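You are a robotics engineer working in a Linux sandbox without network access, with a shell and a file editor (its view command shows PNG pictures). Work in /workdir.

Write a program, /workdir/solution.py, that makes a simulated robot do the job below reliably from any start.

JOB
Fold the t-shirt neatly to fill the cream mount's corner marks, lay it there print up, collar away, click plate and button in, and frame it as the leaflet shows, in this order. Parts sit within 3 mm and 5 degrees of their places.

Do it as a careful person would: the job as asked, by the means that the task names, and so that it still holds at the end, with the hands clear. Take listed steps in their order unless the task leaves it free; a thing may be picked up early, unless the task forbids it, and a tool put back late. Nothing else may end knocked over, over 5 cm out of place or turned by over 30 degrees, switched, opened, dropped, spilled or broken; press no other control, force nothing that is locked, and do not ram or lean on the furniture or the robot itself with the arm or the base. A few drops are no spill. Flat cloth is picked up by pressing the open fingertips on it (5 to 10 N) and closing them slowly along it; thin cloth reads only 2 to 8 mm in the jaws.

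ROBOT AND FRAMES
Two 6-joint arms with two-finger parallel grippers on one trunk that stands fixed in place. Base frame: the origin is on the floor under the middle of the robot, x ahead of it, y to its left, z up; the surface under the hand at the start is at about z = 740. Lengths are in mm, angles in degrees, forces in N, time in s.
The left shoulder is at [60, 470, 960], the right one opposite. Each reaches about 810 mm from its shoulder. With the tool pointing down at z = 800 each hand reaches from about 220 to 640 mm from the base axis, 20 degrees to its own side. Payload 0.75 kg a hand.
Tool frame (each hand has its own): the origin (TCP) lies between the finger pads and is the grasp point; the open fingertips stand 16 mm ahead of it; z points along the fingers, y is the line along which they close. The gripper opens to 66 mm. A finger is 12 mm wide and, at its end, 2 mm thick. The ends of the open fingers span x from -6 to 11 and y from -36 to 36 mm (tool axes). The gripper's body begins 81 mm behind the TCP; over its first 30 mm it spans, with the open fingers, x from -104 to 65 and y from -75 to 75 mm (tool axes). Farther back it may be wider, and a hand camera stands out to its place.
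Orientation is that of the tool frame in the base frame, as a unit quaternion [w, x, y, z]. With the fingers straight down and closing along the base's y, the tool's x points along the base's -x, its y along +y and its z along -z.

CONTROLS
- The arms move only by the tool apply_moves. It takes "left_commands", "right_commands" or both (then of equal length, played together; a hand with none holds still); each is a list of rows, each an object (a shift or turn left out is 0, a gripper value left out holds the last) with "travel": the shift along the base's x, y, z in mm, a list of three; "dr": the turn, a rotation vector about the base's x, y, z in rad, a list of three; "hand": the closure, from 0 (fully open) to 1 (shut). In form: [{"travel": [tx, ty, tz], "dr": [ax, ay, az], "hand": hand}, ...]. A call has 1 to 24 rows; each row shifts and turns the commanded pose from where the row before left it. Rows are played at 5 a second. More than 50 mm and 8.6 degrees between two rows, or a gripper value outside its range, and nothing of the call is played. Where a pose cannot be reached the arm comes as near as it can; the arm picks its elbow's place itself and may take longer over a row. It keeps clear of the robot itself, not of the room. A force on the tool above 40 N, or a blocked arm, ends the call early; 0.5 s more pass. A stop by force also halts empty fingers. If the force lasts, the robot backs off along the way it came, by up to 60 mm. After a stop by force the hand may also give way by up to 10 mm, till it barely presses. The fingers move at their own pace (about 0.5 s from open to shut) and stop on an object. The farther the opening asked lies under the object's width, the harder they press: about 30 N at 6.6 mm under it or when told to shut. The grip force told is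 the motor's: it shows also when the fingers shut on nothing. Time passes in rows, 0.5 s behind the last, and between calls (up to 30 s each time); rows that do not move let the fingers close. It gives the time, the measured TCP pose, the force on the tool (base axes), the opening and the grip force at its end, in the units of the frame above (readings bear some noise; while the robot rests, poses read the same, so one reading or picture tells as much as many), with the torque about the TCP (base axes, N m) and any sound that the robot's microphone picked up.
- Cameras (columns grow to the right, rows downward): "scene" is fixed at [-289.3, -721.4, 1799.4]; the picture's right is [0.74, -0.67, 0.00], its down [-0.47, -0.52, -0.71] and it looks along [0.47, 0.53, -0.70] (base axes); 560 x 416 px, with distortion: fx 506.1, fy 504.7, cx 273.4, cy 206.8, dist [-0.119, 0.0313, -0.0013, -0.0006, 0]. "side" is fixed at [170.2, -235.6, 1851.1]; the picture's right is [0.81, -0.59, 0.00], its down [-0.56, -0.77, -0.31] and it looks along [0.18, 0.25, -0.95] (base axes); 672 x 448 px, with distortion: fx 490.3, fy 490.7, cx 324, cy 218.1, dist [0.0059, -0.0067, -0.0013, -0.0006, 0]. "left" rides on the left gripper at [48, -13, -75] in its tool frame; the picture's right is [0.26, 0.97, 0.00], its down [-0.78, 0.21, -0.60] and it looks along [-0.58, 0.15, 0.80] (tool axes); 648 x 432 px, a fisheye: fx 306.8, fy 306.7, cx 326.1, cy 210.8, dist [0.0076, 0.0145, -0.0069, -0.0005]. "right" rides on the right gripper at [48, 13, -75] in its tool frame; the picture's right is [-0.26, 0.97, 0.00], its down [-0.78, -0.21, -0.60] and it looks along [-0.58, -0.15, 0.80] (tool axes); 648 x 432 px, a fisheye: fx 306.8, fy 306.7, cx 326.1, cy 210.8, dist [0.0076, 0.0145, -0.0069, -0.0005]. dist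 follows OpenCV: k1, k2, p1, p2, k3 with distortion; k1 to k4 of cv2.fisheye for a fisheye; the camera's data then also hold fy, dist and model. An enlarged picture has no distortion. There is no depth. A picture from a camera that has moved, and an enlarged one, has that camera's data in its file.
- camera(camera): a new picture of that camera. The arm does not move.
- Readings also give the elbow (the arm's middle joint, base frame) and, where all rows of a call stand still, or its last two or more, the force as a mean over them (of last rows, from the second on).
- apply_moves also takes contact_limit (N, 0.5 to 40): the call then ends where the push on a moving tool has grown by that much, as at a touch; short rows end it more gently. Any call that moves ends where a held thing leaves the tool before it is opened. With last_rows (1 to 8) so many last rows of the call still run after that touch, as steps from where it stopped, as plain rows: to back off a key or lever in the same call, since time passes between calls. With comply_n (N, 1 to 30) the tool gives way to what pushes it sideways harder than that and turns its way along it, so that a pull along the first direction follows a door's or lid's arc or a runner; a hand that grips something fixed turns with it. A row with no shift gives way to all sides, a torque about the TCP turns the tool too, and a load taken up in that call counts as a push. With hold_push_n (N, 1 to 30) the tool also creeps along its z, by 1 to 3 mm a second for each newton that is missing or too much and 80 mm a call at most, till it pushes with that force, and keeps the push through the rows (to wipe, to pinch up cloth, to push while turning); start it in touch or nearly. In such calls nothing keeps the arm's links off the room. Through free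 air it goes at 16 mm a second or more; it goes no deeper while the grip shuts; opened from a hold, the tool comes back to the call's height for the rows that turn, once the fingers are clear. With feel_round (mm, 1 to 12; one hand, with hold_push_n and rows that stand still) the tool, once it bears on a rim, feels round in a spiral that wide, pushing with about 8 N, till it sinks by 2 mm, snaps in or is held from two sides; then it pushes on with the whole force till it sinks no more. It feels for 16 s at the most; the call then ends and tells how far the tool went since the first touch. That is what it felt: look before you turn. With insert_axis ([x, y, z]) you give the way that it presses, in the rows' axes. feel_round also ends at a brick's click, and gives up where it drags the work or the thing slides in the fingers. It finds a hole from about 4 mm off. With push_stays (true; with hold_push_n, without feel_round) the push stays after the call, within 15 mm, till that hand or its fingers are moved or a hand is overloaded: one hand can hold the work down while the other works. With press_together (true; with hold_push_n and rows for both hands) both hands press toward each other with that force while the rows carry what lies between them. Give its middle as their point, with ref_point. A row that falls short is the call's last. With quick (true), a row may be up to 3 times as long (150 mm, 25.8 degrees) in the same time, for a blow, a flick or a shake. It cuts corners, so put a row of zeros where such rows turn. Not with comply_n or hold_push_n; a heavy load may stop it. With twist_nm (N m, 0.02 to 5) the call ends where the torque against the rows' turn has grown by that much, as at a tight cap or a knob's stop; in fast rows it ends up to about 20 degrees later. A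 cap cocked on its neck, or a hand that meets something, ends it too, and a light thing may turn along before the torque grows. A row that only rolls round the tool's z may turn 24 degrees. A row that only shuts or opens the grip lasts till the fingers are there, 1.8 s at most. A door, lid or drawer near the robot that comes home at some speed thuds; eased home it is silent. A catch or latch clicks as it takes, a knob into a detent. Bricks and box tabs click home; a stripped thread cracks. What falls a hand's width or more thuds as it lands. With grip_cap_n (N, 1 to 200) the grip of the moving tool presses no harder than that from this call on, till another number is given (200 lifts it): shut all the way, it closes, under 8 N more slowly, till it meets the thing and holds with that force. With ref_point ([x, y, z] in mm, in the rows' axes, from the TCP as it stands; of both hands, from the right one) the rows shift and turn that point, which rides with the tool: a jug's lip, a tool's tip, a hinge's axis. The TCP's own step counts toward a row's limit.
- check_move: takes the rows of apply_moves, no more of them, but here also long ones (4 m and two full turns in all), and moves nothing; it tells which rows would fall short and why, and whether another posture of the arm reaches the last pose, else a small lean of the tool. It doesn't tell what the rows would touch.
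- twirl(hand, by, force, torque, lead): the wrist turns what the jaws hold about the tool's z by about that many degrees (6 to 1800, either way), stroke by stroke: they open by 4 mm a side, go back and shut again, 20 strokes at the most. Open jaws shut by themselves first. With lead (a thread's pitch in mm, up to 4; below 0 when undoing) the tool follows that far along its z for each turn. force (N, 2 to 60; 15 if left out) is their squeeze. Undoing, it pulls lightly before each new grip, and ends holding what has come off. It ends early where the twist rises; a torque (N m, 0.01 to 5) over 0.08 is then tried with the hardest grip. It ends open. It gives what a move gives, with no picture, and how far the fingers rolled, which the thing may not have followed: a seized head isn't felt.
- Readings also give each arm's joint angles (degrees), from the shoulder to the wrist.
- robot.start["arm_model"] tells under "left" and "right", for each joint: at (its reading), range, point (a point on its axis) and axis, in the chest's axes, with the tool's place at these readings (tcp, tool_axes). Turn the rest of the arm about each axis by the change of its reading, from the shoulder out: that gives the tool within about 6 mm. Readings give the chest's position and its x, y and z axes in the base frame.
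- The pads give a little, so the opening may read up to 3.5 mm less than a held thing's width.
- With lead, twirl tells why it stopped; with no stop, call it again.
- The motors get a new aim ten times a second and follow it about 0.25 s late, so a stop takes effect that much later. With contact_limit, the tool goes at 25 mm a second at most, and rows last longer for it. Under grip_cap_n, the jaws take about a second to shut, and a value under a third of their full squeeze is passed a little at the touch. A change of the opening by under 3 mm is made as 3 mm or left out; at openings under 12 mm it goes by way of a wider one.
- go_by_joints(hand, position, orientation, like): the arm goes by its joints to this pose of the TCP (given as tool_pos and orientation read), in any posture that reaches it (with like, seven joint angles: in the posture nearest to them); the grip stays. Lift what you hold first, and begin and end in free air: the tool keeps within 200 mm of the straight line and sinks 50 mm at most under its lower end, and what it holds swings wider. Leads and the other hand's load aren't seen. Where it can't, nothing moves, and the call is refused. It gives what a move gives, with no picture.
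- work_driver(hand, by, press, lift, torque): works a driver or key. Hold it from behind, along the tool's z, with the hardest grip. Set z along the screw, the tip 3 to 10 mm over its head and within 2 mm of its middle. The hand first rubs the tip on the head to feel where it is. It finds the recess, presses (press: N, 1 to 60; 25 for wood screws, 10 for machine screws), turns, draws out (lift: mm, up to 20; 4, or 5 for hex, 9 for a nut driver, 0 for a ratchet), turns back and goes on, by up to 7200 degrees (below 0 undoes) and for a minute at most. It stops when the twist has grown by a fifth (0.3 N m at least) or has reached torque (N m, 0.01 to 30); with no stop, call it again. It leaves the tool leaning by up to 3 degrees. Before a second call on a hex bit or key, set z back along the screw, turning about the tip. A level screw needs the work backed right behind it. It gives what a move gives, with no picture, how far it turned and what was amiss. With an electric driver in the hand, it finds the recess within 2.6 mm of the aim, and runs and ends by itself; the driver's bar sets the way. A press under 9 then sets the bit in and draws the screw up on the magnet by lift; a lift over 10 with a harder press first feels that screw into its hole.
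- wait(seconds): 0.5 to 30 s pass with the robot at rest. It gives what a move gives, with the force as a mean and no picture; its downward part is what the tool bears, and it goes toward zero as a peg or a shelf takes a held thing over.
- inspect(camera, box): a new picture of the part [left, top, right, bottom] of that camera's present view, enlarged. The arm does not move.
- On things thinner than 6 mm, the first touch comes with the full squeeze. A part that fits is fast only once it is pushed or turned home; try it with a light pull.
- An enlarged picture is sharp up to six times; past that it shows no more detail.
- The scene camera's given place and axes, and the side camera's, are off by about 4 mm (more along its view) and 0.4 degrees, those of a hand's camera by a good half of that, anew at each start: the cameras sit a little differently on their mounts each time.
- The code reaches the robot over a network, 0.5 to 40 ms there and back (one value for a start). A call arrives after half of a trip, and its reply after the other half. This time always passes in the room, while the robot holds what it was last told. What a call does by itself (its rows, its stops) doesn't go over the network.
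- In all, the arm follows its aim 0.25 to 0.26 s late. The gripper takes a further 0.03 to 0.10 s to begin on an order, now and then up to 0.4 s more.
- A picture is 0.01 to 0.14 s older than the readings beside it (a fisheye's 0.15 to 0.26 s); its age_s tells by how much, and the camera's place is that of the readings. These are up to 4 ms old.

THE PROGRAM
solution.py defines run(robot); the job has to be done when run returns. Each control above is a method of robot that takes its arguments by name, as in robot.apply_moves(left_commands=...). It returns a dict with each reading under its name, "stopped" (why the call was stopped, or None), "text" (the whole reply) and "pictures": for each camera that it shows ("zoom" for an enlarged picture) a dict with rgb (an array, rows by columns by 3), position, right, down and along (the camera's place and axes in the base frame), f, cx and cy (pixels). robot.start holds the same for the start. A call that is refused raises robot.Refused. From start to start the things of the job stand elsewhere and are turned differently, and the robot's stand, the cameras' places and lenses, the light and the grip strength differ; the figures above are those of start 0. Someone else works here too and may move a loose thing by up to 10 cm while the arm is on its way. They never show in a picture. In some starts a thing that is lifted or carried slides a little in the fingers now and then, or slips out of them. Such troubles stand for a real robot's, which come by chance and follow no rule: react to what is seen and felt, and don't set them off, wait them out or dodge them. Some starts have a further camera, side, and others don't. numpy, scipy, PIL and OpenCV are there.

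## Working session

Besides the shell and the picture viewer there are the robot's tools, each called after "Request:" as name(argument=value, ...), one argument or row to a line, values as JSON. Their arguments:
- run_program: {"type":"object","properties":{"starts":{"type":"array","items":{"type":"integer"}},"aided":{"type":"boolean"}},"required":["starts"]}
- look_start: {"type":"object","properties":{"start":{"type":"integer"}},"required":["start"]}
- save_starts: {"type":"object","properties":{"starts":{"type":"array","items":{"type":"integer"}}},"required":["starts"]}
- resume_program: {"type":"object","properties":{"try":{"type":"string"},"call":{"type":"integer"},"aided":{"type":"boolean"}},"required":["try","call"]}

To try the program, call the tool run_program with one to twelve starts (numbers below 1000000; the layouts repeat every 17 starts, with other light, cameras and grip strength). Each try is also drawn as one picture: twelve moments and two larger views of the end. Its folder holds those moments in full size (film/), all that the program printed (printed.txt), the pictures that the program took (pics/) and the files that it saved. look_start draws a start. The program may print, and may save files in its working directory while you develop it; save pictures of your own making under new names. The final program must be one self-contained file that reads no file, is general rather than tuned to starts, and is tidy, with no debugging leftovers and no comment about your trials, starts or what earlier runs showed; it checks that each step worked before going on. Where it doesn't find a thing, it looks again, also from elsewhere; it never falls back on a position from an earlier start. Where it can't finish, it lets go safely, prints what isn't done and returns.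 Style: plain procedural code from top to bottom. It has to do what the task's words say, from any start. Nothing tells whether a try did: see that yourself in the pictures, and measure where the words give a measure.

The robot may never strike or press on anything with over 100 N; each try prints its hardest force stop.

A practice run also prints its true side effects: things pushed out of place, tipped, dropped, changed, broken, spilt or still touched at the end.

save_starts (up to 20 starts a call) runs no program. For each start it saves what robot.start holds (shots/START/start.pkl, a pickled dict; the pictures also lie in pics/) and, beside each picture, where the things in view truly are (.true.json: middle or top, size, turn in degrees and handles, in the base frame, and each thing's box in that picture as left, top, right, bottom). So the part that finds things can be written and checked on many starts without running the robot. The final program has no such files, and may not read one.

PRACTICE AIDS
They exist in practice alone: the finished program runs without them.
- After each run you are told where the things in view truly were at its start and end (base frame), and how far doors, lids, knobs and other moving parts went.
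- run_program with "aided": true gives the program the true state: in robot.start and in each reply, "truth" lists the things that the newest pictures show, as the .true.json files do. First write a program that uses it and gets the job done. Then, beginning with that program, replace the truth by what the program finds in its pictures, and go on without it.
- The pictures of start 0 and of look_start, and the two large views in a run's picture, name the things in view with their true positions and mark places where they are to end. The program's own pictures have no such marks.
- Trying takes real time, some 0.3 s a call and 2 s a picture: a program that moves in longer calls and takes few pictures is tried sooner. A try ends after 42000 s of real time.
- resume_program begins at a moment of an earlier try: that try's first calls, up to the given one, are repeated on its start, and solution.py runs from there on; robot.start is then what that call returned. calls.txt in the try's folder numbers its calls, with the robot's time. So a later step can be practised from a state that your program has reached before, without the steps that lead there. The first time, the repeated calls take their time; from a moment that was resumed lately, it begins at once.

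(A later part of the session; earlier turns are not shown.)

Request:
run_program(
  starts=[289,290,291,292,293,294,297,298,301,302,303,304],
  aided=true,
)

```text
start 289: the program ran to its end; ended at 214 s after 150 calls; force stops 0; side effects: none; picture: runs/045_start289/film.png
truly, at the start (base frame, mm): yellow baby t-shirt middle [451.0, 34.0, 763.0], its own corners (two of the hem, then the upper outer ends) [[493.0, -27.0, 775.0], [345.0, 8.0, 742.0], [461.0, 130.0, 741.0], [516.0, -16.0, 767.0]], the middle of its top edge [504.0, -27.0, 742.0], 25% lying open; open box frame middle [418.0, 362.0, 764.0], turned -8.0 degrees; keepsake plate middle [308.0, -364.0, 749.0], turned -121.0 degrees; keepsake button middle [310.0, -100.0, 748.0], turned 101.0 degrees; peg holder middle [233.0, -253.0, 744.0], turned -90.0 degrees
truly, at the end (base frame, mm): yellow baby t-shirt middle [348.0, -201.0, 759.0], its own corners (two of the hem, then the upper outer ends) [[324.0, -61.0, 742.0], [367.0, -60.0, 752.0], [313.0, -285.0, 780.0], [284.0, -238.0, 752.0]], the middle of its top edge [356.0, -349.0, 750.0], 37% lying open; open box frame middle [367.0, 411.0, 764.0], turned -8.0 degrees; keepsake plate middle [305.0, -493.0, 747.0], turned -90.0 degrees; keepsake button middle [399.0, -496.0, 749.0], turned 41.0 degrees
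Not done: lay it on the mount, click the plate in, click the button in, set the frame (the shirt did not get to the mount).

start 290: the program ran to its end; ended at 391 s after 355 calls; force stops 3, the hardest at 40 N; side effects: none; picture: runs/045_start290/film.png
truly, at the start (base frame, mm): yellow baby t-shirt middle [513.0, 73.0, 763.0], its own corners (two of the hem, then the upper outer ends) [[569.0, 24.0, 775.0], [417.0, 22.0, 742.0], [499.0, 168.0, 741.0], [588.0, 41.0, 767.0]], the middle of its top edge [579.0, 28.0, 742.0], 25% lying open; open box frame middle [546.0, 376.0, 764.0], turned -80.0 degrees; keepsake plate middle [593.0, -114.0, 748.0], turned -100.0 degrees; keepsake button middle [363.0, -365.0, 748.0], turned 170.0 degrees
truly, at the end (base frame, mm): yellow baby t-shirt middle [495.0, -255.0, 763.0], its own corners (two of the hem, then the upper outer ends) [[595.0, -271.0, 767.0], [605.0, -258.0, 760.0], [474.0, -277.0, 759.0], [507.0, -209.0, 758.0]], the middle of its top edge [546.0, -266.0, 770.0], 26% lying open; open box frame middle [546.0, 376.0, 764.0], turned -80.0 degrees; keepsake plate middle [391.0, -248.0, 750.0], turned -90.0 degrees; keepsake button middle [629.0, -247.0, 752.0], turned -82.0 degrees
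Not done: click the button in, set the frame (the button did not click in).

start 291: the program ran to its end; ended at 536 s after 455 calls; force stops 6, the hardest at 43 N; side effects: none; picture: runs/045_start291/film.png
truly, at the start (base frame, mm): yellow baby t-shirt middle [536.0, 28.0, 763.0], its own corners (two of the hem, then the upper outer ends) [[577.0, -33.0, 775.0], [430.0, 4.0, 742.0], [546.0, 125.0, 741.0], [601.0, -21.0, 767.0]], the middle of its top edge [589.0, -32.0, 742.0], 25% lying open; open box frame middle [466.0, 253.0, 764.0], turned -93.0 degrees; keepsake plate middle [317.0, -222.0, 748.0], turned 51.0 degrees; keepsake button middle [371.0, -127.0, 748.0], turned -29.0 degrees; peg holder middle [333.0, -353.0, 744.0], turned -90.0 degrees
truly, at the end (base frame, mm): yellow baby t-shirt middle [482.0, -343.0, 763.0], its own corners (two of the hem, then the upper outer ends) [[571.0, -301.0, 759.0], [563.0, -355.0, 758.0], [466.0, -401.0, 760.0], [433.0, -298.0, 760.0]], the middle of its top edge [554.0, -342.0, 759.0], 30% lying open; open box frame middle [479.0, 329.0, 764.0], turned -90.0 degrees; keepsake plate middle [391.0, -348.0, 750.0], turned -90.0 degrees; keepsake button middle [637.0, -367.0, 758.0], turned -146.0 degrees
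Not done: click the button in, set the frame (the button did not click in).

start 292: the program ran to its end; ended at 345 s after 277 calls; force stops 0; side effects: none; picture: runs/045_start292/film.png
truly, at the start (base frame, mm): yellow baby t-shirt middle [463.0, 123.0, 763.0], its own corners (two of the hem, then the upper outer ends) [[519.0, 74.0, 775.0], [367.0, 72.0, 742.0], [449.0, 218.0, 741.0], [538.0, 91.0, 767.0]], the middle of its top edge [529.0, 78.0, 742.0], 25% lying open; open box frame middle [541.0, 405.0, 764.0], turned -4.0 degrees; keepsake plate middle [396.0, -79.0, 749.0], turned 90.0 degrees; keepsake button middle [275.0, -337.0, 748.0], turned -88.0 degrees; peg holder middle [283.0, -203.0, 744.0], turned -90.0 degrees
truly, at the end (base frame, mm): yellow baby t-shirt middle [442.0, -196.0, 762.0], its own corners (two of the hem, then the upper outer ends) [[543.0, -169.0, 764.0], [540.0, -187.0, 767.0], [438.0, -232.0, 760.0], [435.0, -115.0, 750.0]], the middle of its top edge [503.0, -232.0, 772.0], 28% lying open; open box frame middle [461.0, -198.0, 764.0], turned -90.0 degrees; keepsake plate middle [341.0, -198.0, 750.0], turned -89.0 degrees; keepsake button middle [579.0, -198.0, 751.0], turned -97.0 degrees
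Done.

start 293: the program ran to its end; ended at 151 s after 137 calls; force stops 0; side effects: none; picture: runs/045_start293/film.png
truly, at the start (base frame, mm): yellow baby t-shirt middle [513.0, -127.0, 763.0], its own corners (two of the hem, then the upper outer ends) [[569.0, -176.0, 775.0], [417.0, -178.0, 742.0], [499.0, -32.0, 741.0], [588.0, -159.0, 767.0]], the middle of its top edge [579.0, -172.0, 742.0], 25% lying open; open box frame middle [529.0, 120.0, 764.0], turned 92.0 degrees; keepsake plate middle [473.0, -260.0, 748.0], turned -100.0 degrees; keepsake button middle [317.0, -188.0, 748.0], turned -140.0 degrees; peg holder middle [333.0, -453.0, 744.0], turned -90.0 degrees
truly, at the end (base frame, mm): yellow baby t-shirt middle [488.0, 20.0, 761.0], its own corners (two of the hem, then the upper outer ends) [[546.0, -25.0, 769.0], [392.0, -33.0, 742.0], [470.0, 125.0, 741.0], [586.0, -8.0, 745.0]], the middle of its top edge [557.0, -28.0, 742.0], 27% lying open; open box frame middle [483.0, 271.0, 764.0], turned 91.0 degrees; keepsake plate middle [400.0, -693.0, 748.0], turned -90.0 degrees; keepsake button middle [504.0, -699.0, 749.0], turned 145.0 degrees; peg holder middle [333.0, -453.0, 744.0], turned -90.0 degrees
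Not done: fold the shirt, lay it on the mount, click the plate in, click the button in, set the frame (the hem could not be taken).

start 294: the program ran to its end; ended at 172 s after 162 calls; force stops 0; side effects: none; picture: runs/045_start294/film.png
truly, at the start (base frame, mm): yellow baby t-shirt middle [470.0, -33.0, 763.0], its own corners (two of the hem, then the upper outer ends) [[535.0, -68.0, 774.0], [391.0, -110.0, 752.0], [435.0, 62.0, 741.0], [553.0, -45.0, 767.0]], the middle of its top edge [545.0, -64.0, 742.0], 26% lying open; open box frame middle [450.0, 294.0, 764.0], turned 5.0 degrees; keepsake plate middle [409.0, -146.0, 747.0], turned -103.0 degrees; keepsake button middle [318.0, -327.0, 748.0], turned 86.0 degrees; peg holder middle [283.0, -303.0, 744.0], turned -90.0 degrees; leaflet middle [706.0, 1.0, 873.0], turned -92.0 degrees
truly, at the end (base frame, mm): yellow baby t-shirt middle [445.0, 65.0, 762.0], its own corners (two of the hem, then the upper outer ends) [[506.0, 25.0, 773.0], [356.0, -2.0, 742.0], [418.0, 168.0, 742.0], [526.0, 45.0, 768.0]], the middle of its top edge [518.0, 24.0, 742.0], 26% lying open; open box frame middle [425.0, 332.0, 764.0], turned -91.0 degrees; keepsake plate middle [344.0, -545.0, 747.0], turned -90.0 degrees; keepsake button middle [651.0, -571.0, 747.0], turned 72.0 degrees
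Not done: fold the shirt, lay it on the mount, click the plate in, click the button in, set the frame (the hem could not be taken).

start 297: the program ran to its end; ended at 119 s after 116 calls; force stops 0; side effects: none; picture: runs/045_start297/film.png
truly, at the start (base frame, mm): yellow baby t-shirt middle [471.0, -216.0, 763.0], its own corners (two of the hem, then the upper outer ends) [[535.0, -253.0, 774.0], [386.0, -289.0, 745.0], [438.0, -122.0, 741.0], [553.0, -231.0, 767.0]], the middle of its top edge [545.0, -250.0, 742.0], 26% lying open; open box frame middle [428.0, 134.0, 764.0], turned 101.0 degrees; keepsake plate middle [401.0, -323.0, 748.0], turned 39.0 degrees; keepsake button middle [318.0, -117.0, 748.0], turned 48.0 degrees; peg holder middle [283.0, -503.0, 744.0], turned -90.0 degrees; leaflet middle [739.0, -115.0, 873.0], turned -96.0 degrees
truly, at the end (base frame, mm): yellow baby t-shirt middle [471.0, -216.0, 763.0], its own corners (two of the hem, then the upper outer ends) [[535.0, -253.0, 774.0], [386.0, -289.0, 745.0], [438.0, -122.0, 741.0], [553.0, -231.0, 767.0]], the middle of its top edge [545.0, -250.0, 742.0], 26% lying open; open box frame middle [429.0, 220.0, 764.0], turned 90.0 degrees; keepsake plate middle [401.0, -323.0, 748.0], turned 39.0 degrees; keepsake button middle [309.0, -109.0, 752.0], turned 56.0 degrees; peg holder middle [283.0, -503.0, 744.0], turned -90.0 degrees
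Not done: fold the shirt, lay it on the mount, click the plate in, click the button in, set the frame (the button could not be put aside).

start 298: the program ran to its end; ended at 96 s after 68 calls; force stops 0; side effects: none; picture: runs/045_start298/film.png
truly, at the start (base frame, mm): yellow baby t-shirt middle [558.0, 34.0, 763.0], its own corners (two of the hem, then the upper outer ends) [[622.0, -3.0, 775.0], [474.0, -34.0, 742.0], [525.0, 126.0, 741.0], [638.0, 18.0, 767.0]], the middle of its top edge [632.0, 3.0, 742.0], 25% lying open; open box frame middle [482.0, 337.0, 764.0], turned 70.0 degrees; keepsake plate middle [387.0, -53.0, 748.0], turned -170.0 degrees; keepsake button middle [286.0, -380.0, 748.0], turned -54.0 degrees; peg holder middle [333.0, -253.0, 744.0], turned -90.0 degrees
truly, at the end (base frame, mm): yellow baby t-shirt middle [365.0, -43.0, 749.0], its own corners (two of the hem, then the upper outer ends) [[263.0, -116.0, 771.0], [285.0, 121.0, 746.0], [538.0, 14.0, 748.0], [332.0, -128.0, 773.0]], the middle of its top edge [390.0, -144.0, 745.0], 59% lying open; open box frame middle [482.0, 337.0, 764.0], turned 70.0 degrees; keepsake plate middle [401.0, -492.0, 748.0], turned -90.0 degrees; keepsake button middle [286.0, -380.0, 748.0], turned -54.0 degrees
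Not done: fold the shirt, lay it on the mount, click the plate in, click the button in, set the frame (the shirt does not lie flat).

start 301: the program ran to its end; ended at 338 s after 292 calls; force stops 1, the hardest at 40 N; side effects: keepsake button on the floor; picture: runs/045_start301/film.png
truly, at the start (base frame, mm): yellow baby t-shirt middle [463.0, 123.0, 763.0], its own corners (two of the hem, then the upper outer ends) [[519.0, 74.0, 775.0], [367.0, 72.0, 742.0], [449.0, 218.0, 741.0], [538.0, 91.0, 767.0]], the middle of its top edge [529.0, 78.0, 742.0], 25% lying open; open box frame middle [491.0, 405.0, 764.0], turned 97.0 degrees; keepsake plate middle [543.0, -59.0, 748.0], turned 2.0 degrees; keepsake button middle [302.0, -327.0, 748.0], turned -3.0 degrees; peg holder middle [283.0, -203.0, 744.0], turned -90.0 degrees
truly, at the end (base frame, mm): yellow baby t-shirt middle [445.0, -201.0, 763.0], its own corners (two of the hem, then the upper outer ends) [[544.0, -162.0, 766.0], [538.0, -200.0, 761.0], [441.0, -230.0, 758.0], [417.0, -131.0, 750.0]], the middle of its top edge [507.0, -206.0, 767.0], 24% lying open; open box frame middle [491.0, 405.0, 764.0], turned 97.0 degrees; keepsake plate middle [341.0, -198.0, 750.0], turned -90.0 degrees; keepsake button middle [-546.0, -1670.0, 9.0], turned -147.0 degrees
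Not done: click the button in, set the frame (the button did not click in).

start 302: the program ran to its end; ended at 957 s after 944 calls; force stops 1, the hardest at 214 N; side effects: none; picture: runs/045_start302/film.png
truly, at the start (base frame, mm): yellow baby t-shirt middle [463.0, 23.0, 763.0], its own corners (two of the hem, then the upper outer ends) [[519.0, -26.0, 775.0], [367.0, -28.0, 742.0], [449.0, 118.0, 741.0], [538.0, -9.0, 767.0]], the middle of its top edge [529.0, -22.0, 742.0], 25% lying open; open box frame middle [461.0, 260.0, 764.0], turned -87.0 degrees; keepsake plate middle [362.0, -185.0, 748.0], turned -11.0 degrees; keepsake button middle [306.0, -74.0, 748.0], turned -168.0 degrees; peg holder middle [283.0, -303.0, 744.0], turned -90.0 degrees
truly, at the end (base frame, mm): yellow baby t-shirt middle [521.0, -325.0, 762.0], its own corners (two of the hem, then the upper outer ends) [[608.0, -371.0, 750.0], [576.0, -420.0, 755.0], [487.0, -364.0, 761.0], [551.0, -273.0, 750.0]], the middle of its top edge [572.0, -342.0, 773.0], 26% lying open; open box frame middle [461.0, -298.0, 771.0], turned -90.0 degrees; keepsake plate middle [341.0, -298.0, 750.0], turned -90.0 degrees; keepsake button middle [579.0, -298.0, 751.0], turned 160.0 degrees
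Not done: set the frame (the frame does not sit round the mount).

start 303: the program ran to its end; ended at 29 s after 19 calls; force stops 0; side effects: none; picture: runs/045_start303/film.png
truly, at the start (base frame, mm): yellow baby t-shirt middle [555.0, -116.0, 763.0], its own corners (two of the hem, then the upper outer ends) [[609.0, -166.0, 775.0], [458.0, -164.0, 742.0], [543.0, -19.0, 741.0], [629.0, -149.0, 767.0]], the middle of its top edge [620.0, -163.0, 742.0], 25% lying open; open box frame middle [553.0, 200.0, 764.0], turned -2.0 degrees; keepsake plate middle [393.0, -148.0, 748.0], turned 61.0 degrees; keepsake button middle [359.0, -270.0, 748.0], turned 39.0 degrees; peg holder middle [383.0, -403.0, 744.0], turned -90.0 degrees
truly, at the end (base frame, mm): yellow baby t-shirt middle [555.0, -116.0, 763.0], its own corners (two of the hem, then the upper outer ends) [[609.0, -166.0, 775.0], [458.0, -164.0, 742.0], [543.0, -19.0, 741.0], [629.0, -149.0, 767.0]], the middle of its top edge [620.0, -163.0, 742.0], 25% lying open; open box frame middle [553.0, 200.0, 764.0], turned -2.0 degrees; keepsake plate middle [393.0, -148.0, 748.0], turned 61.0 degrees; keepsake button middle [359.0, -270.0, 748.0], turned 39.0 degrees
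Not done: fold the shirt, lay it on the mount, click the plate in, click the button in, set the frame (the right hand could not be calibrated on the mount).

start 304: the program ran to its end; ended at 257 s after 196 calls; force stops 0; side effects: none; picture: runs/045_start304/film.png
truly, at the start (base frame, mm): yellow baby t-shirt middle [501.0, -27.0, 763.0], its own corners (two of the hem, then the upper outer ends) [[560.0, -72.0, 775.0], [409.0, -84.0, 742.0], [480.0, 68.0, 741.0], [579.0, -53.0, 767.0]], the middle of its top edge [571.0, -68.0, 742.0], 25% lying open; open box frame middle [515.0, 319.0, 764.0], turned -91.0 degrees; keepsake plate middle [286.0, -33.0, 748.0], turned -102.0 degrees; keepsake button middle [300.0, -129.0, 748.0], turned 156.0 degrees; peg holder middle [283.0, -303.0, 744.0], turned -90.0 degrees; leaflet middle [754.0, -68.0, 873.0], turned -79.0 degrees
truly, at the end (base frame, mm): yellow baby t-shirt middle [428.0, -236.0, 757.0], its own corners (two of the hem, then the upper outer ends) [[382.0, -132.0, 745.0], [381.0, -79.0, 754.0], [484.0, -292.0, 768.0], [332.0, -300.0, 763.0]], the middle of its top edge [471.0, -367.0, 751.0], 45% lying open; open box frame middle [515.0, 319.0, 764.0], turned -91.0 degrees; keepsake plate middle [354.0, -544.0, 747.0], turned -90.0 degrees; keepsake button middle [450.0, -547.0, 749.0], turned 89.0 degrees
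Not done: lay it on the mount, click the plate in, click the button in, set the frame (the shirt did not get to the mount).
```

```bash
cd /workdir; W=200 tools/g 45 '^(heap|moved|scoop|hem|caught|flat|edges|packet|laid|nudged|CLOSE)|STOP' | grep -v '^$' | sed -E 's/np.float64//g; s/\{(left|right)[^}]*\}//' | awk '/^==/{printf "\n%s ",$2;next}{printf "%s | ",$0}' | cut -c1-1500
```

```text
045_start289 heap [341.1 14.1 745. ] 49.3 [-3. -2.5 -5. ] [169.5 0.8 -5. ] [1. 2.7] | moved 0 | scoop (8, 14, 766, 38) [1.5 1. 3.4] 2.9 | hem 2.6 2.9 | caught (([-4. , -7.9, 3.8]), ([ 53. , -7.9, -69.2]), ([-7.6, 5.3, -8.7])) | flat [244. -8.2 745. ] 2.9 88174 [ 2. 4.5 11.6] [[125, 126, 131, 155, 130], [127, 127, 127, 157, 118]] | edges  [[61, 67, 70, 71, 68], [122, 123, 124, 156, 115]] | edges  [[38, 49, 56, 63, 64], [60, 60, 59, 59, 61]] | CLOSE 3 row 16 | CLOSE 3 row 0 | CLOSE 3 row 0 | CLOSE 3 row 0 | CLOSE 3 row 0 | CLOSE 3 row 1 | CLOSE 3 row 0 | CLOSE 3 row 0 | CLOSE 1 row 1 | CLOSE 1 row 1 | CLOSE 2 row 0 | CLOSE 3 row 0 | CLOSE 3 row 0 | CLOSE 2 row 7 | CLOSE 3 row 0 | CLOSE 6 row 0 | CLOSE 14 row 0 | packet [43.1 -5.5 0. ] yaw 1.5 size 257 120 fill 0.9 | packet [-67.6 46.7 0. ] yaw -18.4 size 157 287 fill 0.6 | laid ([[-161.0, -6.0], [-40.0, -110.0], [21.0, 186.0], [-79.0, 196.0]], ([ -52. , -103.9, 1. ]), 787.0) | Not done: lay it on the mount, click the plate in, click the button in, set the frame (the shirt did not get to the mount). | 
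045_start290 heap [410.8 27.2 745. ] 62.1 [-3.2 -5.6 -5. ] [166.5 0.2 -5. ] [1.5 3.7] | moved 0 | scoop (8, 14, 766, 38) [0.4 1.7 3.8] 2.8 | hem 2.5 2.8 | caught (([-2.3, -5.2, 5. ]), ([ 53.7, 7.8, -69. ]), ([-11. , 4.5, -8. ])) | flat [271.1 -6. 745. ] 1.6 87180 [ 2. 5.3 13.3] [[123, 126, 130, 154, 132], [125, 129, 127, 154, 116]] | edges  [[62, 61, 59, 60, 58], [122, 127, 127, 154, 114]] | edges  [[45, 49, 53, 57, 57], [67, 64, 62, 64, 65]] | CLOSE 3 row 15 | CLOSE 3 row 0 | CLOSE 3 row 0 | CLOSE 3 row 0 | CLOSE 4 row 0 | CLOSE 4 row 5 | packet [-10.9 -16.9 -0. ] yaw 1.7 size 183 152 fill 0.8 | packet [9.2 2.1 0. ] yaw -5.7 size 190 149 fill 0.7 | laid ([[-87.0, -50.0], [96.0, -75.0], [108.0, 33.0], [-64.0, 64.0]], ([ 41.1, -16.8, 22. ]), 790.0) | nudged [ 2.4 -0.8 -1. ] | packet [ 2.9 0.2 -0. ] yaw -1.0 size 190 150 fill 0.7 | laid ([[-77.0, 56.0], [-89.0, -60.0], [96.0, -70.0], [99.0, 39.0]], ([ 36.1, -17.8, 21. ]), 787.0) | #230   t=283.5 | r [635, -246, 750] e[0.2, 0.4, 8.4] F[6, 2, 2] g39.7 [stopped in row 1 (right hand): the force on the tool passed its limit at 40 N ] STOP | #262   t=310.1 | r [638, -245, 750] e[1.0, 1.3, 7.7] F[8, 4, 2] g37.5 [stopped in row 1 (right hand): the force on the tool passed its limit at 40 N ] STOP | #329   t=368.0 | r [637, -246, 750] e[1.7, 0.3, 12.3] F[18, 6, 1] g37.5 [stopped in row 1 (right hand): the force on the tool passed its limit at 40 N ] STOP | Not done: click the button in, set the frame (the button did not click in). | 
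045_start291 heap [426.6 9.5 745. ] 48.4 [-3.9 -5.1 -5. ] [169. 0.3 -5. ] [1.2 3.6] | moved 0 | scoop (8, 14, 766, 38) [ 4.4 -1.3 -0.1] 2.2 | hem 2.5 2.2 | caught (([-7.4, -4.4, -2.6]), ([ 53.6, -6.4, -64.6]), ([-16.7, 3.5, -7.1])) | flat [276.2 9.9 745. ] -1.4 88951 [ 1.7 4.7 13.7] [[125, 130, 132, 155, 126], [126, 130, 130, 160, 124]] | edges  [[78, 98, 131, 153, 109], [124, 127, 126, 159, 107]] | edges  [[78, 85, 75, 67, 62], [123, 127, 126, 159, 104]] | edges  [[67, 78, 72, 63, 55], [85, 95, 140, 157, 82]] | edges  [[67, 77, 69, 60, 53], [110, 85, 80, 82, 61]] | edges  [[62, 73, 67, 61, 54], [73, 77, 80, 81, 60]] | CLOSE 1 row 15 | CLOSE 1 row 0 | CLOSE 1 row 0 | CLOSE 1 row 0 | CLOSE 3 row 0 | CLOSE 3 row 7 | CLOSE 11 row 0 | packet [-46.7 -8.8 0. ] yaw -2.1 size 249 168 fill 0.7 | packet [-31.2 8.3 -0. ] yaw 3.0 size 183 163 fill 0.8 | laid ([[-121.0, 73.0], [-116.0, -65.0], [62.0, -42.0], [48.0, 85.0]], ([16.4, 11.7, 12. ]), 799.0) | nudged [-1.4 -2.1 -2.9] | packet [-15.2 4.7 0. ] yaw 6.2 size 179 170 fill 0.8 | laid ([[-106.0, 69.0], [-97.0, -71.0], [78.0, -50.0], [61.0, 85.0]], ([38.4, 6.7, 11. ]), 800.0) | nudged [-1.3 -0.9 -4.3] | packet [-10.7 3.2 0. ] yaw 5.7 size 178 170 fill 0.8 | laid ([[-102.0, 67.0], [-92.0, -72.0], [83.0, -53.0], [65.0, 84.0]], ([43.4, 4.7, 10. ]), 800.0) | #322   t=405.1 | r [639, -348, 767] e[2.8, -0.6, 7.8] F[2, 0, 1] g0.0 [stopped in row 7 (right hand): the force on the tool passed its limit at 40 N ] STOP | #324   t=408.1 | r [639, -3
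045_start292 heap [364.2 74.1 745. ] 63.0 [-2.1 -3.5 -5. ] [167.2 0.5 -5. ] [1.2 3.9] | moved 0 | scoop (8, 14, 766, 38) [ 1.4 -1.3 -1.6] 2.2 | hem 2.5 2.2 | caught (([-5.5, 0.2, -0.7]), ([ 47.5, 10.2, -66.7]), ([-11.1, 4.6, -9. ])) | flat [244.4 43. 745. ] 0.7 88252 [ 2. 7.2 10.1] [[123, 128, 129, 161, 131], [129, 130, 130, 157, 119]] | edges  [[81, 74, 69, 63, 59], [112, 116, 120, 159, 103]] | edges  [[68, 65, 61, 57, 53], [56, 56, 58, 63, 65]] | CLOSE 5 row 17 | CLOSE 5 row 0 | CLOSE 5 row 0 | CLOSE 5 row 4 | CLOSE 5 row 1 | CLOSE 2 row 2 | #94   t=143.6 | l [332, 108, 811] e[56.9, -0.5, 49.3] F[-2, 2, -1] g2.2 | r [334, -8, 817] e[57.7, 1.8, 55.0] F[1, 0, 0] g0.0 [stopped in row 13 (right hand): the held thing left  | CLOSE 18 row 0 | packet [-1.9 15. -0. ] yaw -12.1 size 185 178 fill 0.7 | packet [2.2 5.4 0. ] yaw -2.3 size 182 182 fill 0.7 | laid ([[-89.0, -59.0], [81.0, -45.0], [78.0, 84.0], [-87.0, 55.0]], ([ 43.9, -31.9, 23. ]), 795.0) | nudged [-1.8 2.2 -1.5] | packet [ 0.3 3.3 -0. ] yaw -1.7 size 183 182 fill 0.7 | laid ([[-90.0, -63.0], [35.0, -87.0], [74.0, 83.0], [-91.0, 52.0]], ([ 41.9, -32.9, 23. ]), 795.0) | Done. | 
045_start293 heap [ 410.3 -178.8 745. ] 62.3 [-2.7 -5. -5. ] [166.7 0.3 -5. ] [1.3 4.3] | heap [385.2 -31.7 745. ] 62.2 [-8.6 -9. -5. ] [174.9 8.1 -5. ] [2.4 6.3] | moved 136 | heap [385.2 -31.8 745. ] 62.3 [-8.3 -8.8 -5. ] [175.2 8.3 -5. ] [2.5 6.4] | moved 136 | heap [385.1 -31.5 745. ] 62.3 [-8.5 -9.1 -5. ] [174.6 8.1 -5. ] [2.5 6.3] | moved 135 | Not done: fold the shirt, lay it on the mount, click the plate in, click the button in, set the frame (the hem could not be taken). | 
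045_start294 heap [ 389.6 -107.5 745. ] 77.1 [-2.5 -2. -5. ] [174.9 0.6 -5. ] [1.3 4.9] | heap [355.8 0.7 745. ] 70.4 [-5.5 -3.2 -5. ] [178.4 4. -5. ] [1.3 4.8] | moved 114 | heap [355.6 0.6 745. ] 70.3 [-4.8 -2.9 -5. ] [178.1 4.2 -5. ] [1.3 4.8] | moved 114 | heap [355.7 0.7 745. ] 70.3 [-5.6 -3.2 -5. ] [178.3 4.1 -5. ] [1.3 4.8] | moved 115 | Not done: fold the shirt, lay it on the mount, click the plate in, click the button in, set the frame (the hem could not be taken). | 
045_start297 Not done: fold the shirt, lay it on the mount, click the plate in, click the button in, set the frame (the button could not be put aside). | 
045_start298 heap [472.4 -33.8 745. ] 74.9 [-0.8 -0.7 -5. ] [171.2 0.4 -5. ] [1.1 3.5] | moved 0 | scoop (8, 14, 766, 38) [ 2.9 -0.7 4.8] 4.2 | hem 1.6 4.2 | caught (([ 1.3, -2.6, 5.8]), ([ 43.3, 15.4, -21.2]), ([-4.2, 0.3, -3.3])) | CLOSE 11 row 0 | flat [205.6 35.9 745. ] -23.9 55690 [ 31.1 77.1 104.2] [[119, 135, 127, 135, 129], [-87, 107, 135, 83, -17]] | Not done: fold the shirt, lay it on the mount, click the plate in, click the button in, set the frame (the shirt does not lie flat). | 
045_start301 heap [367.2 74.2 745. ] 63.0 [-1.5 -1.5 -5. ] [167.9 2.2 -5. ] [0.9 3.3] | moved 0 | scoop (8, 14, 766, 38) [ 1.7 -2. 0.5] 2.0 | hem 2.5 2.0 | caught (([-8.2, -0.8, -2.6]), ([ 44.8, 9.2, -65.6]), ([-13. , 1.6, -7.9])) | flat [244.5 44.6 745. ] 0.3 89667 [ 2.5 7.4 17.5] [[123, 129, 129, 160, 133], [128, 131, 132, 149, 127]] | edges  [[74, 67, 62, 61, 58], [122, 125, 126, 149, 113]] | edges  [[51, 53, 50, 49, 46], [64, 63, 62, 63, 67]] | CLOSE 2 row 16 | CLOSE 2 row 0 | CLOSE 2 row 0 | CLOSE 2 row 0 | CLOSE 4 row 0 | CLOSE 1 row 2 | CLOSE 11 row 0 | packet [ -4. -17. 0.] yaw 0.0 size 178 150 fill 0.8 | packet [9. 0.5 0. ] yaw 0.0 size 182 141 fill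 0.8 | laid ([[-68.0, 55.0], [-79.0, -64.0], [93.0, -62.0], [91.0, 57.0]], ([52.9, -6.1, 18. ]), 793.0) | nudged [ 4.9 0.1 -0.4] | packet [ 4.5 -0.5 0. ] yaw -1.1 size 183 144 fill 0.8 | laid ([[-74.0, 54.0], [-86.0, -65.0], [90.0, -62.0], [87.0, 56.0]], ([46.9, -8.1, 18. ]), 788.0) | nudged [ 2.5 -0. 0.3] | packet [ 2.5 -2.3 0. ] yaw -2.4 size 184 144 fill 0.8 | laid ([[-77.0, 53.0], [-88.0, -67.0], [88.0, -62.0], [84.0, 56.0]], ([43.9, -8.1, 18. ]), 788.0) | #218   t=275.0 | r [581, -198, 750] e[-2.3, -0.2, 0.4] F[-5, -1, 1] g0.0 [stopped in row 4 (right hand): the held thing left the tool] STOP | #236   t=291.4 | r [356, -91, 749] e[-1.6, -1.0, 5.4] F[-2, -2, 2] g39.5 [stopped in row 1 (right hand): the force on the tool passed its limit at 40 N ] STOP | Not done: click the button in, set the frame (the button did not c
045_start302 heap [360.9 -23.5 745. ] 63.1 [-1.3 -1.5 -5. ] [168.3 1.3 -5. ] [0.9 3.2] | moved 0 | scoop (8, 14, 766, 38) [-0.3 -0.6 2.4] 1.9 | hem 2.5 1.9 | caught (([-1. , -7.7, -1.8]), ([ 50. , 5.3, -68.8]), ([-6.2, 0.7, -8.8])) | flat [249.5 13.8 745. ] -2.6 88130 [ 2.8 8.2 17.9] [[124, 125, 152, 153, 122], [125, 126, 127, 167, 121]] | edges  [[52, 57, 60, 61, 60], [119, 118, 119, 163, 115]] | edges  [[48, 53, 56, 57, 56], [65, 64, 63, 66, 73]] | CLOSE 3 row 15 | CLOSE 3 row 0 | CLOSE 3 row 0 | CLOSE 3 row 0 | CLOSE 1 row 1 | CLOSE 2 row 1 | packet [-13.7 -25.3 0. ] yaw -1.7 size 181 153 fill 0.8 | packet [ 7.4 8.9 -0. ] yaw 6.1 size 188 149 fill 0.8 | laid ([[-81.0, 43.0], [-71.0, -70.0], [110.0, -54.0], [100.0, 54.0]], ([52.1, -3.7, 25. ]), 791.0) | nudged [ 0.6 1.8 -0.8] | packet [2.5 3.5 0. ] yaw 0.0 size 189 151 fill 0.8 | laid ([[-86.0, 45.0], [-84.0, -70.0], [99.0, -65.0], [97.0, 42.0]], ([ 42.1, -14.7, 26. ]), 787.0) | nudged [ 0.7 2.6 -0.7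] | packet [0.8 2.3 0. ] yaw 1.1 size 190 151 fill 0.8 | laid ([[-88.0, 43.0], [-85.0, -72.0], [99.0, -66.0], [96.0, 42.0]], ([ 40.1, -15.7, 24. ]), 787.0) | #223   t=287.9 | r [449, -237, 773] e[110.5, 62.6, 17.8] F[-2, 2, 1] g18.8 [stopped in row 5 (right hand): the force on the tool passed its limit at 214 N ] STOP | Not done: set the frame (the frame does not sit round the mount). | 
045_start303 Not done: fold the shirt, lay it on the mount, click the plate in, click the button in, set the frame (the right hand could not be calibrated on the mount). | 
045_start304 heap [403.9 -84.2 745. ] 67.2 [-3.6 -2.9 -5. ] [168.9 1.2 -5. ] [1.1 3.4] | moved 0 | scoop (8, 14, 766, 38) [-1. 4.5 -0.5] 3.2 | hem 3.2 3.2 | caught (([-4. , -3. , -3.3]), ([ 46. , 12. , -74.3]), ([-2.5, 2.7, -6.9])) | flat [228.2 3.1 745. ] 0.8 88948 [ 2.2 8.7 15.9] [[131, 128, 157, 152, 119], [128, 128, 127, 166, 130]] | edges  [[80, 78, 74, 72, 71], [116, 115, 115, 163, 118]] | edges  [[73, 71, 65, 61, 58], [122, 126, 128, 169, 127]] | edges  [[73, 70, 63, 55, 52], [62, 63, 61, 60, 57]] | CLOSE 2 row 16 | CLOSE 2 row 0 | CLOSE 2 row 0 | CLOSE 2 row 0 | #167   t=214.4 | l [562, 61, 761] e[16.1, 14.9, 15.7] F[-9, 6, 0] g19.1 | r [562, -51, 766] e[14.6, -14.5, 20.7] F[-12, -10, 0] g19.4 [left hand out of reach, approached as far as | CLOSE 5 row 0 | CLOSE 2 row 0 | CLOSE 2 row 0 | CLOSE 2 row 0 | CLOSE 2 row 4 | #173   t=219.5 | l [556, 69, 754] e[12.6, 25.4, 8.9] F[-2, 2, 0] g20.0 | r [557, -44, 759] e[12.1, -9.9, 14.1] F[-8, -8, 0] g20.0 [left hand out of reach, approached as far as the a | CLOSE 5 row 0 | CLOSE 3 row 1 | CLOSE 3 row 0 | CLOSE 3 row 0 | #177   t=222.9 | l [556, 64, 757] e[15.7, 23.4, -5.4] F[-2, 1, 0] g20.0 | r [554, -47, 765] e[12.5, -15.9, 2.5] F[-10, -8, 0] g20.0 [left hand out of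 reach, approached as far as the | CLOSE 3 row 2 | CLOSE 4 row 0 | CLOSE 5 row 2 | CLOSE 6 row 1 | packet [45.7 1.5 0. ] yaw -1.7 size 253 136 fill 0.9 | packet [-38. 45. 0.] yaw 0.0 size 198 250 fill 0.7 | laid ([[-120.0, 183.0], [-126.0, -29.0], [59.0, -75.0], [
```

```bash
cd /workdir; tools/o 45 findlaid,foldin,findpacket z-60,400,-200,200 9 2.0 289,290,291,292,301,302,304,298
```

```text
(no output)
```

View /tmp/m.png

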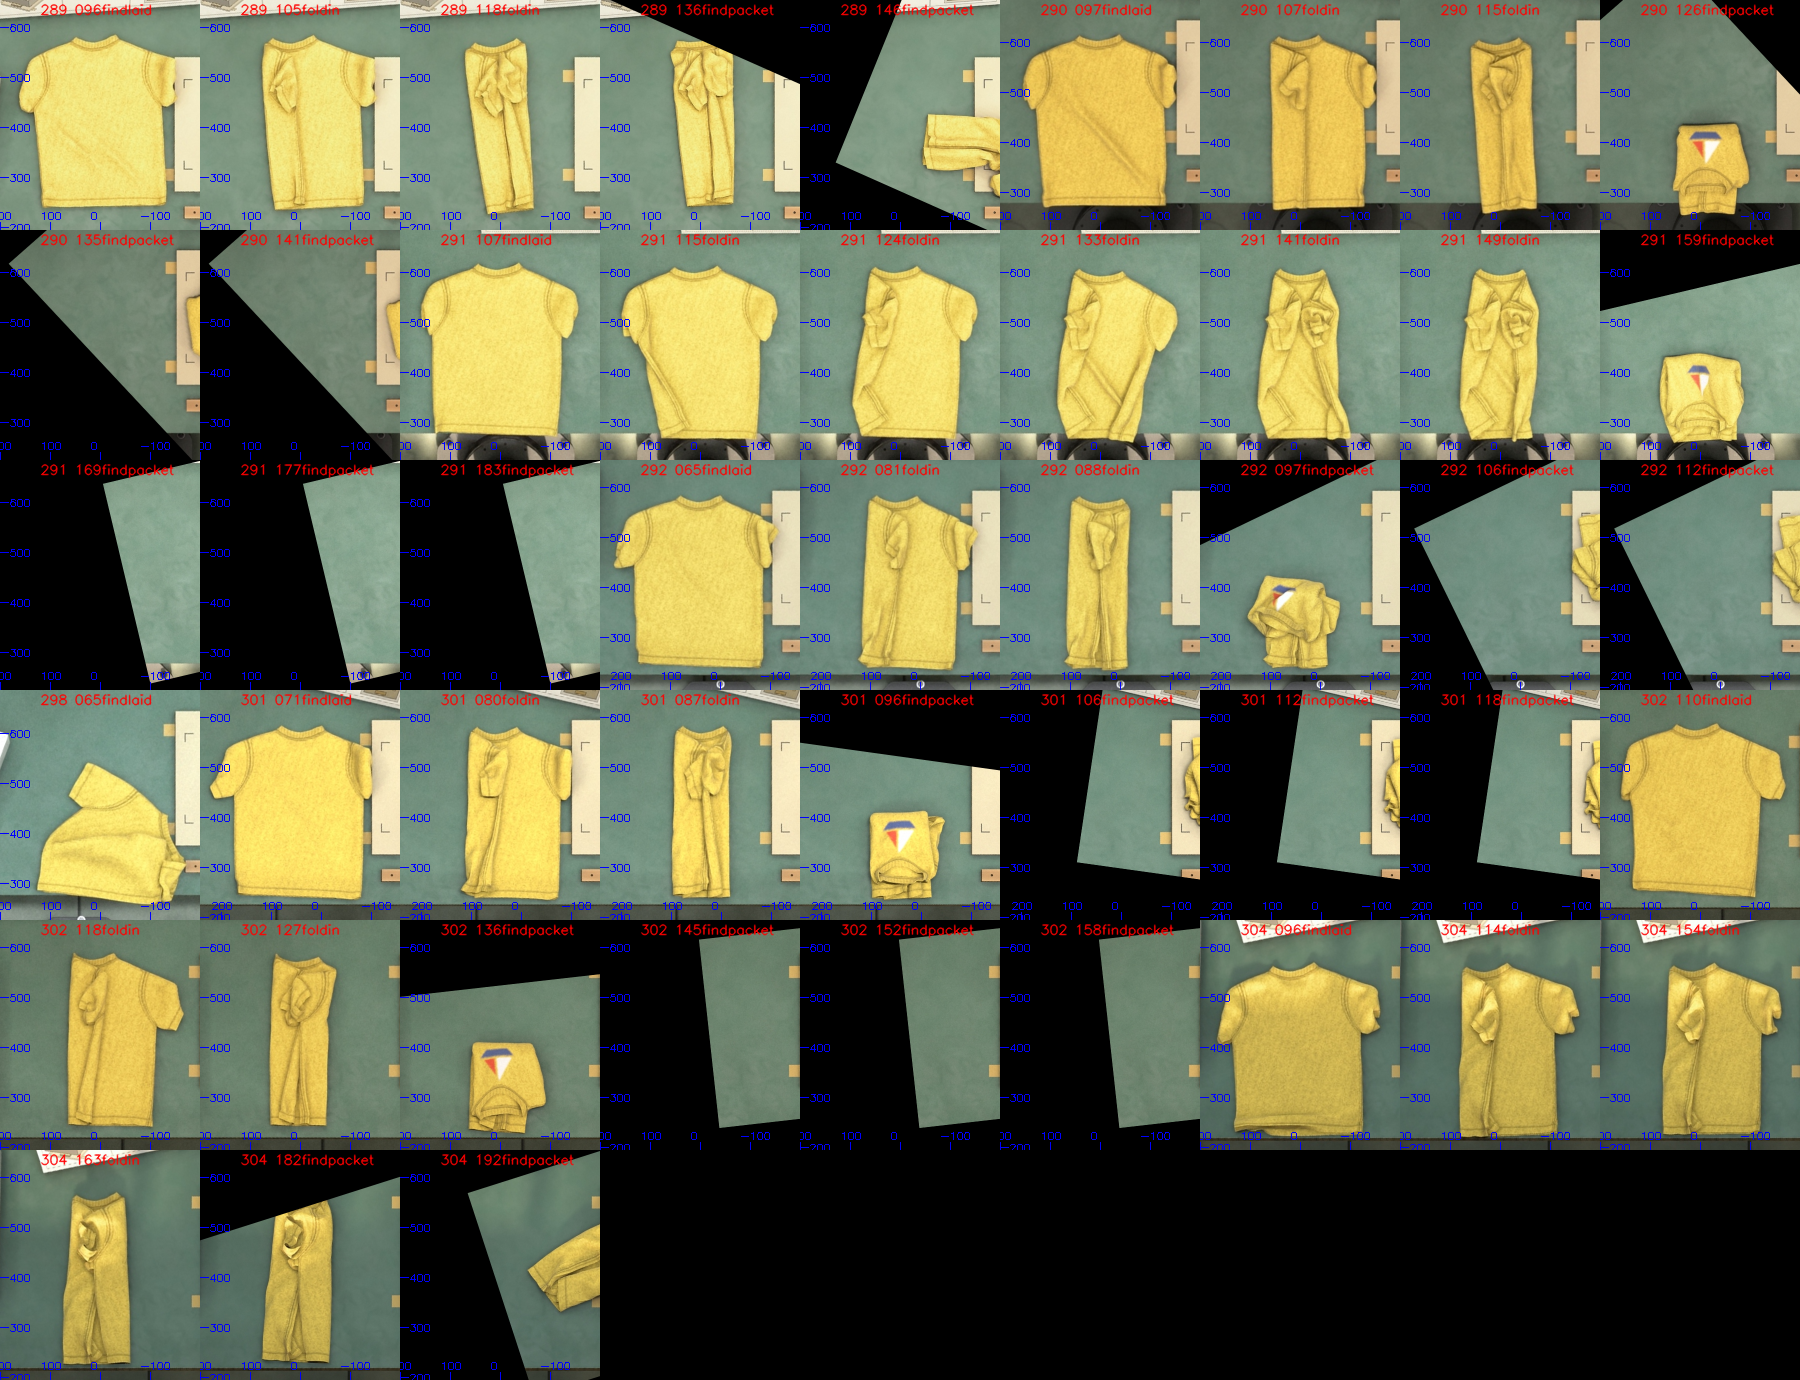

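```bash
cd /workdir; export W=190; tools/l 45 302 | awk '/^#(20[0-9]|21[0-9]|22[0-6]) /||(f&&!/^#/){print;f=1} /^#227 /{exit}' | cut -c1-200 | sed -E 's/real [^ ]* //'; grep -E "^#223 " runs/045_start302/log.txt | cut -c150-600; tools/g 45 '^(part|held|hole|try|placed|pressed|words)' 290 | cut -c1-110 | tr '\n' '|' | cut -c1-3000
```

```text
#200 {right: 2} t=267.2 | r [339, -297, 764] e[1.5, 0.2, -1.8] F[3, 0, 3] g18.8
#201 {right: 1} t=268.0 | r [339, -297, 764] e[1.3, 0.1, -2.0] F[3, 0, 3] g18.8
#202 {right: 1} t=268.7 | r [335, -300, 764] e[-2.9, -3.2, -2.0] F[-6, -5, 2] g18.8
#203 {right: 1} t=269.5 | r [335, -300, 764] e[-3.0, -3.2, -1.9] F[-6, -4, 3] g18.8
#204 {right: 1} t=270.2 | r [335, -300, 764] e[-2.9, -3.1, -1.8] F[-6, -4, 2] g18.8
#205 {right: 4} t=271.6 | r [342, -293, 763] e[3.6, 4.1, 8.4] F[-5, -4, 2] g18.8
try [-0.2 1.3] [3.4 5.4 1.4] 0
#206 {right: 2} t=272.5 | r [340, -294, 762] e[2.6, 3.6, -4.1] F[7, 5, -6] g18.8
#207 {right: 1} t=273.3 | r [339, -294, 762] e[2.4, 3.5, -4.0] F[7, 4, -5] g18.8
#208 {right: 1} t=274.0 | r [339, -294, 762] e[2.4, 3.5, -4.0] F[7, 4, -5] g18.8
#209 {right: 1} t=274.8 | r [333, -298, 773] e[-3.9, -0.9, 7.1] F[7, 5, -4] g18.8
#210 {right: 1} t=275.5 | r [333, -299, 773] e[-4.2, -1.6, 7.2] F[3, 2, -2] g18.8
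#211 {right: 4} t=276.9 | r [340, -304, 761] e[2.6, -6.9, 5.6] F[-8, -4, 8] g18.8
try [-1.2 0.5] [ 1.4 -6.4 -1.4] 0
#212 {right: 2} t=277.8 | r [340, -304, 761] e[2.6, -5.5, -5.4] F[-4, -1, 4] g18.8
#213 {right: 1} t=278.6 | r [340, -301, 762] e[3.0, -2.5, -3.6] F[7, 4, -5] g18.8
#214 {right: 1} t=279.3 | r [338, -298, 765] e[1.3, 0.6, -0.9] F[8, 3, -5] g18.8
#215 {right: 1} t=280.0 | r [336, -295, 768] e[-1.1, 3.5, 1.9] F[7, 4, -5] g18.8
#216 {right: 1} t=280.8 | r [336, -295, 768] e[-1.2, 3.4, 1.9] F[8, 4, -5] g18.8
#217 {right: 4} t=282.1 | r [337, -295, 767] e[-0.1, 4.3, 11.9] F[5, 3, -2] g18.8
try [-1. -0.8] [-1.1 3.5 4.9] 0
#218 {right: 2} t=283.1 | r [335, -301, 764] e[-3.6, -1.3, -1.9] F[-8, -3, 2] g18.8
#219 {right: 1} t=283.8 | r [340, -309, 761] e[2.1, -9.6, -4.6] F[-6, -3, 3] g18.8
#220 {right: 1} t=284.6 | r [341, -310, 765] e[3.1, -10.2, -1.5] F[-7, -2, 2] g18.8
#221 {right: 1} t=285.3 | r [343, -310, 769] e[4.9, -11.0, 2.7] F[-7, -4, 3] g18.8
#222 {right: 2} t=286.3 | r [332, -285, 765] e[-6.5, 14.7, -1.0] F[6, 4, -6] g18.8
#223 {right: 5} t=287.9 | r [449, -237, 773] e[110.5, 62.6, 17.8] F[-2, 2, 1] g18.8 [stopped in row 5 (right hand): the force on the tool passed its limit at 214 N ] STOP
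try [ 0.2 -1.3] [110.7 61.3 10.8] 0
UNREACHABLE right 0 [ 433.2 -245.5 772.6] [ 13.7 29.7 127.1 104.3 38.3 12.9 149.3]
#224 {right: 8} t=290.1 | r [343, -295, 772] e[3.5, 3.4, 6.2] F[-1, -2, 6] g18.8
#225 {right: 1} t=290.8 | r [343, -298, 769] e[3.7, 0.1, 2.5] F[-2, -4, 12] g18.8
#226 {right: 1} t=291.6 | r [343, -298, 768] e[3.5, 0.3, 2.4] F[3, -2, 17] g18.8
and): the force on the tool passed its limit at 214 N (the readings are from after the stop); the commanded pose is now the measured one'] STOP stopped in row 5 (right hand): the force on the tool passed its limit at 214 N (the readings are from after the stop); the commanded pose is now the measured one
== 045_start290|words 0.2|part plate [ 83.4 131.9 6.1] [ 0.1 -0.6] -100.1|words 0.3|held plate [-0.7 -0.6 -3.5] [-5.8 -0.4 -6.7] [-10. -1.2 2. ]|words 0.4|held plate [-5.8 -0.4 -6.7] [-5.6 -0.6 -7.2] [-11.1 -0. 2. ]|part button [-146.3 -116.7 6.3] [0. 0.] 19.2|held button [ 0. 1. -6.5] [-0.4 0.4 -5.9] [-0. -0. -0.]|held button [-0.4 0.4 -5.9] [-0.4 0.3 -6.3] [-0. 0. -0.]|words 0.3|part plate [-105.6 -247.1 3.6] [35.4 -0.9] -92.3|words 0.4|held plate [-0.1 1.1 -4.6] [ 0.4 0.4 -5. ] [ 5.8 -0. -0.1]|hole [-0.2 -0.7]|try [0. 0.] [ 1.2 -0.4 -4.8] 0|words 0.3|placed plate (([-0.3, -1. , 0.2]), 0.9, -89.6)|pressed 17 [-1.2 0.9 -0.1] 1|words 0.3|placed plate (([-0.3, -1.1, -0.8]), 1.2, -89.7)|part button [ -8.6 -260.7 4.8] [ 6.4 -29. ] -77.5|held button [-0.1 0. -5.5] [ 0. 0.3 -6.2] [-0. -0. -0.]|held button [ 0. 0.3 -6.2] [-0.8 -0.1 -3.7] [ 0. -0. 0.]|hole [0.4 0.4]|try [0. 0.] [ 0.3 0.6 -2.2] 1|try [1. 0.8] [ 3. 2.1 -2. ] 1|try [-0.2 1.3] [ 0.7 3.2 -3.1] 1|try [-1.2 0.5] [ 0.5 -0.4 -3.5] 1|placed button (([ 5.7, 1.2, -9.1]), 0.0, 21.3)|part button [125.1 1.5 -1.2] [0. 0.] 21.3|held button [ 1. -0.8 2.5] [ 3.5 0.2 -8.1] [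 0. -0. 0.]|held button [ 3.5 0.2 -8.1] [ 3.5 0.3 -8.2] [ 0. -0. 0.]|hole [-0.4 0.3]|try [0. 0.] [ 1.5 -0.3 -3.7] 1|placed button (([ 5.1, 1.3, -8.2]), 0.0, 21.3)|part button [127.2 1.6 -0.7] [0. 0.] 21.3|held button [ 2.9 -1.5 2.8] [ 7.3 0.2 -8.4] [-0. -0. -0.]|held button [ 7.3 0.2 -8.4] [ 7.2 0.2 -8.9] [-0. -0. -0.]|hole None|try [0. 0.] [ 2.1 1.5 -3.1] 1|try [1. 0.8] [ 2.4 1.1 -3.8] 1|placed button (([ 5.5, 1.2, -8.6]), 0.0, 21.3)|part button [122.4 -1.4 2.4] [-29.9 2.9] -5.4|held button [ 5.3 -0.4 -1.5] [ 4.3 -0.4 -2.8] [0. 0. 0.]|held button [ 4.3 -0.4 -2.8] [ 4.6 0.1 -4.3] [ 0. -0. -0.]|hole [0.1 0.5]|try [0. 0.] [-0.2 1.9 -4.2] 1|placed button (([ 5.8, 0.9, -8.8]), 0.0, 21.3)|part button [125.9 1.7 -5.2] [0. 0.] 21.3|held button [ 3.7 -0.9 5.9] [ 6.2 0.1 -8.6] [-0. -0. 0.]|held button [ 6.2 0.1 -8.6] [ 6.7 0.1 -8.4] [0. 0. 0.]|hole None|try [0. 0.] [ 3.6 0. -2.6] 1|try [1. 0.8] [ 0.7 0.9 -6. ] 1|placed button (([ 5.4, 1.5, -8.5]), 0.0, 21.3)|Not done: click the button in, set the frame (the button did not click in).|
```

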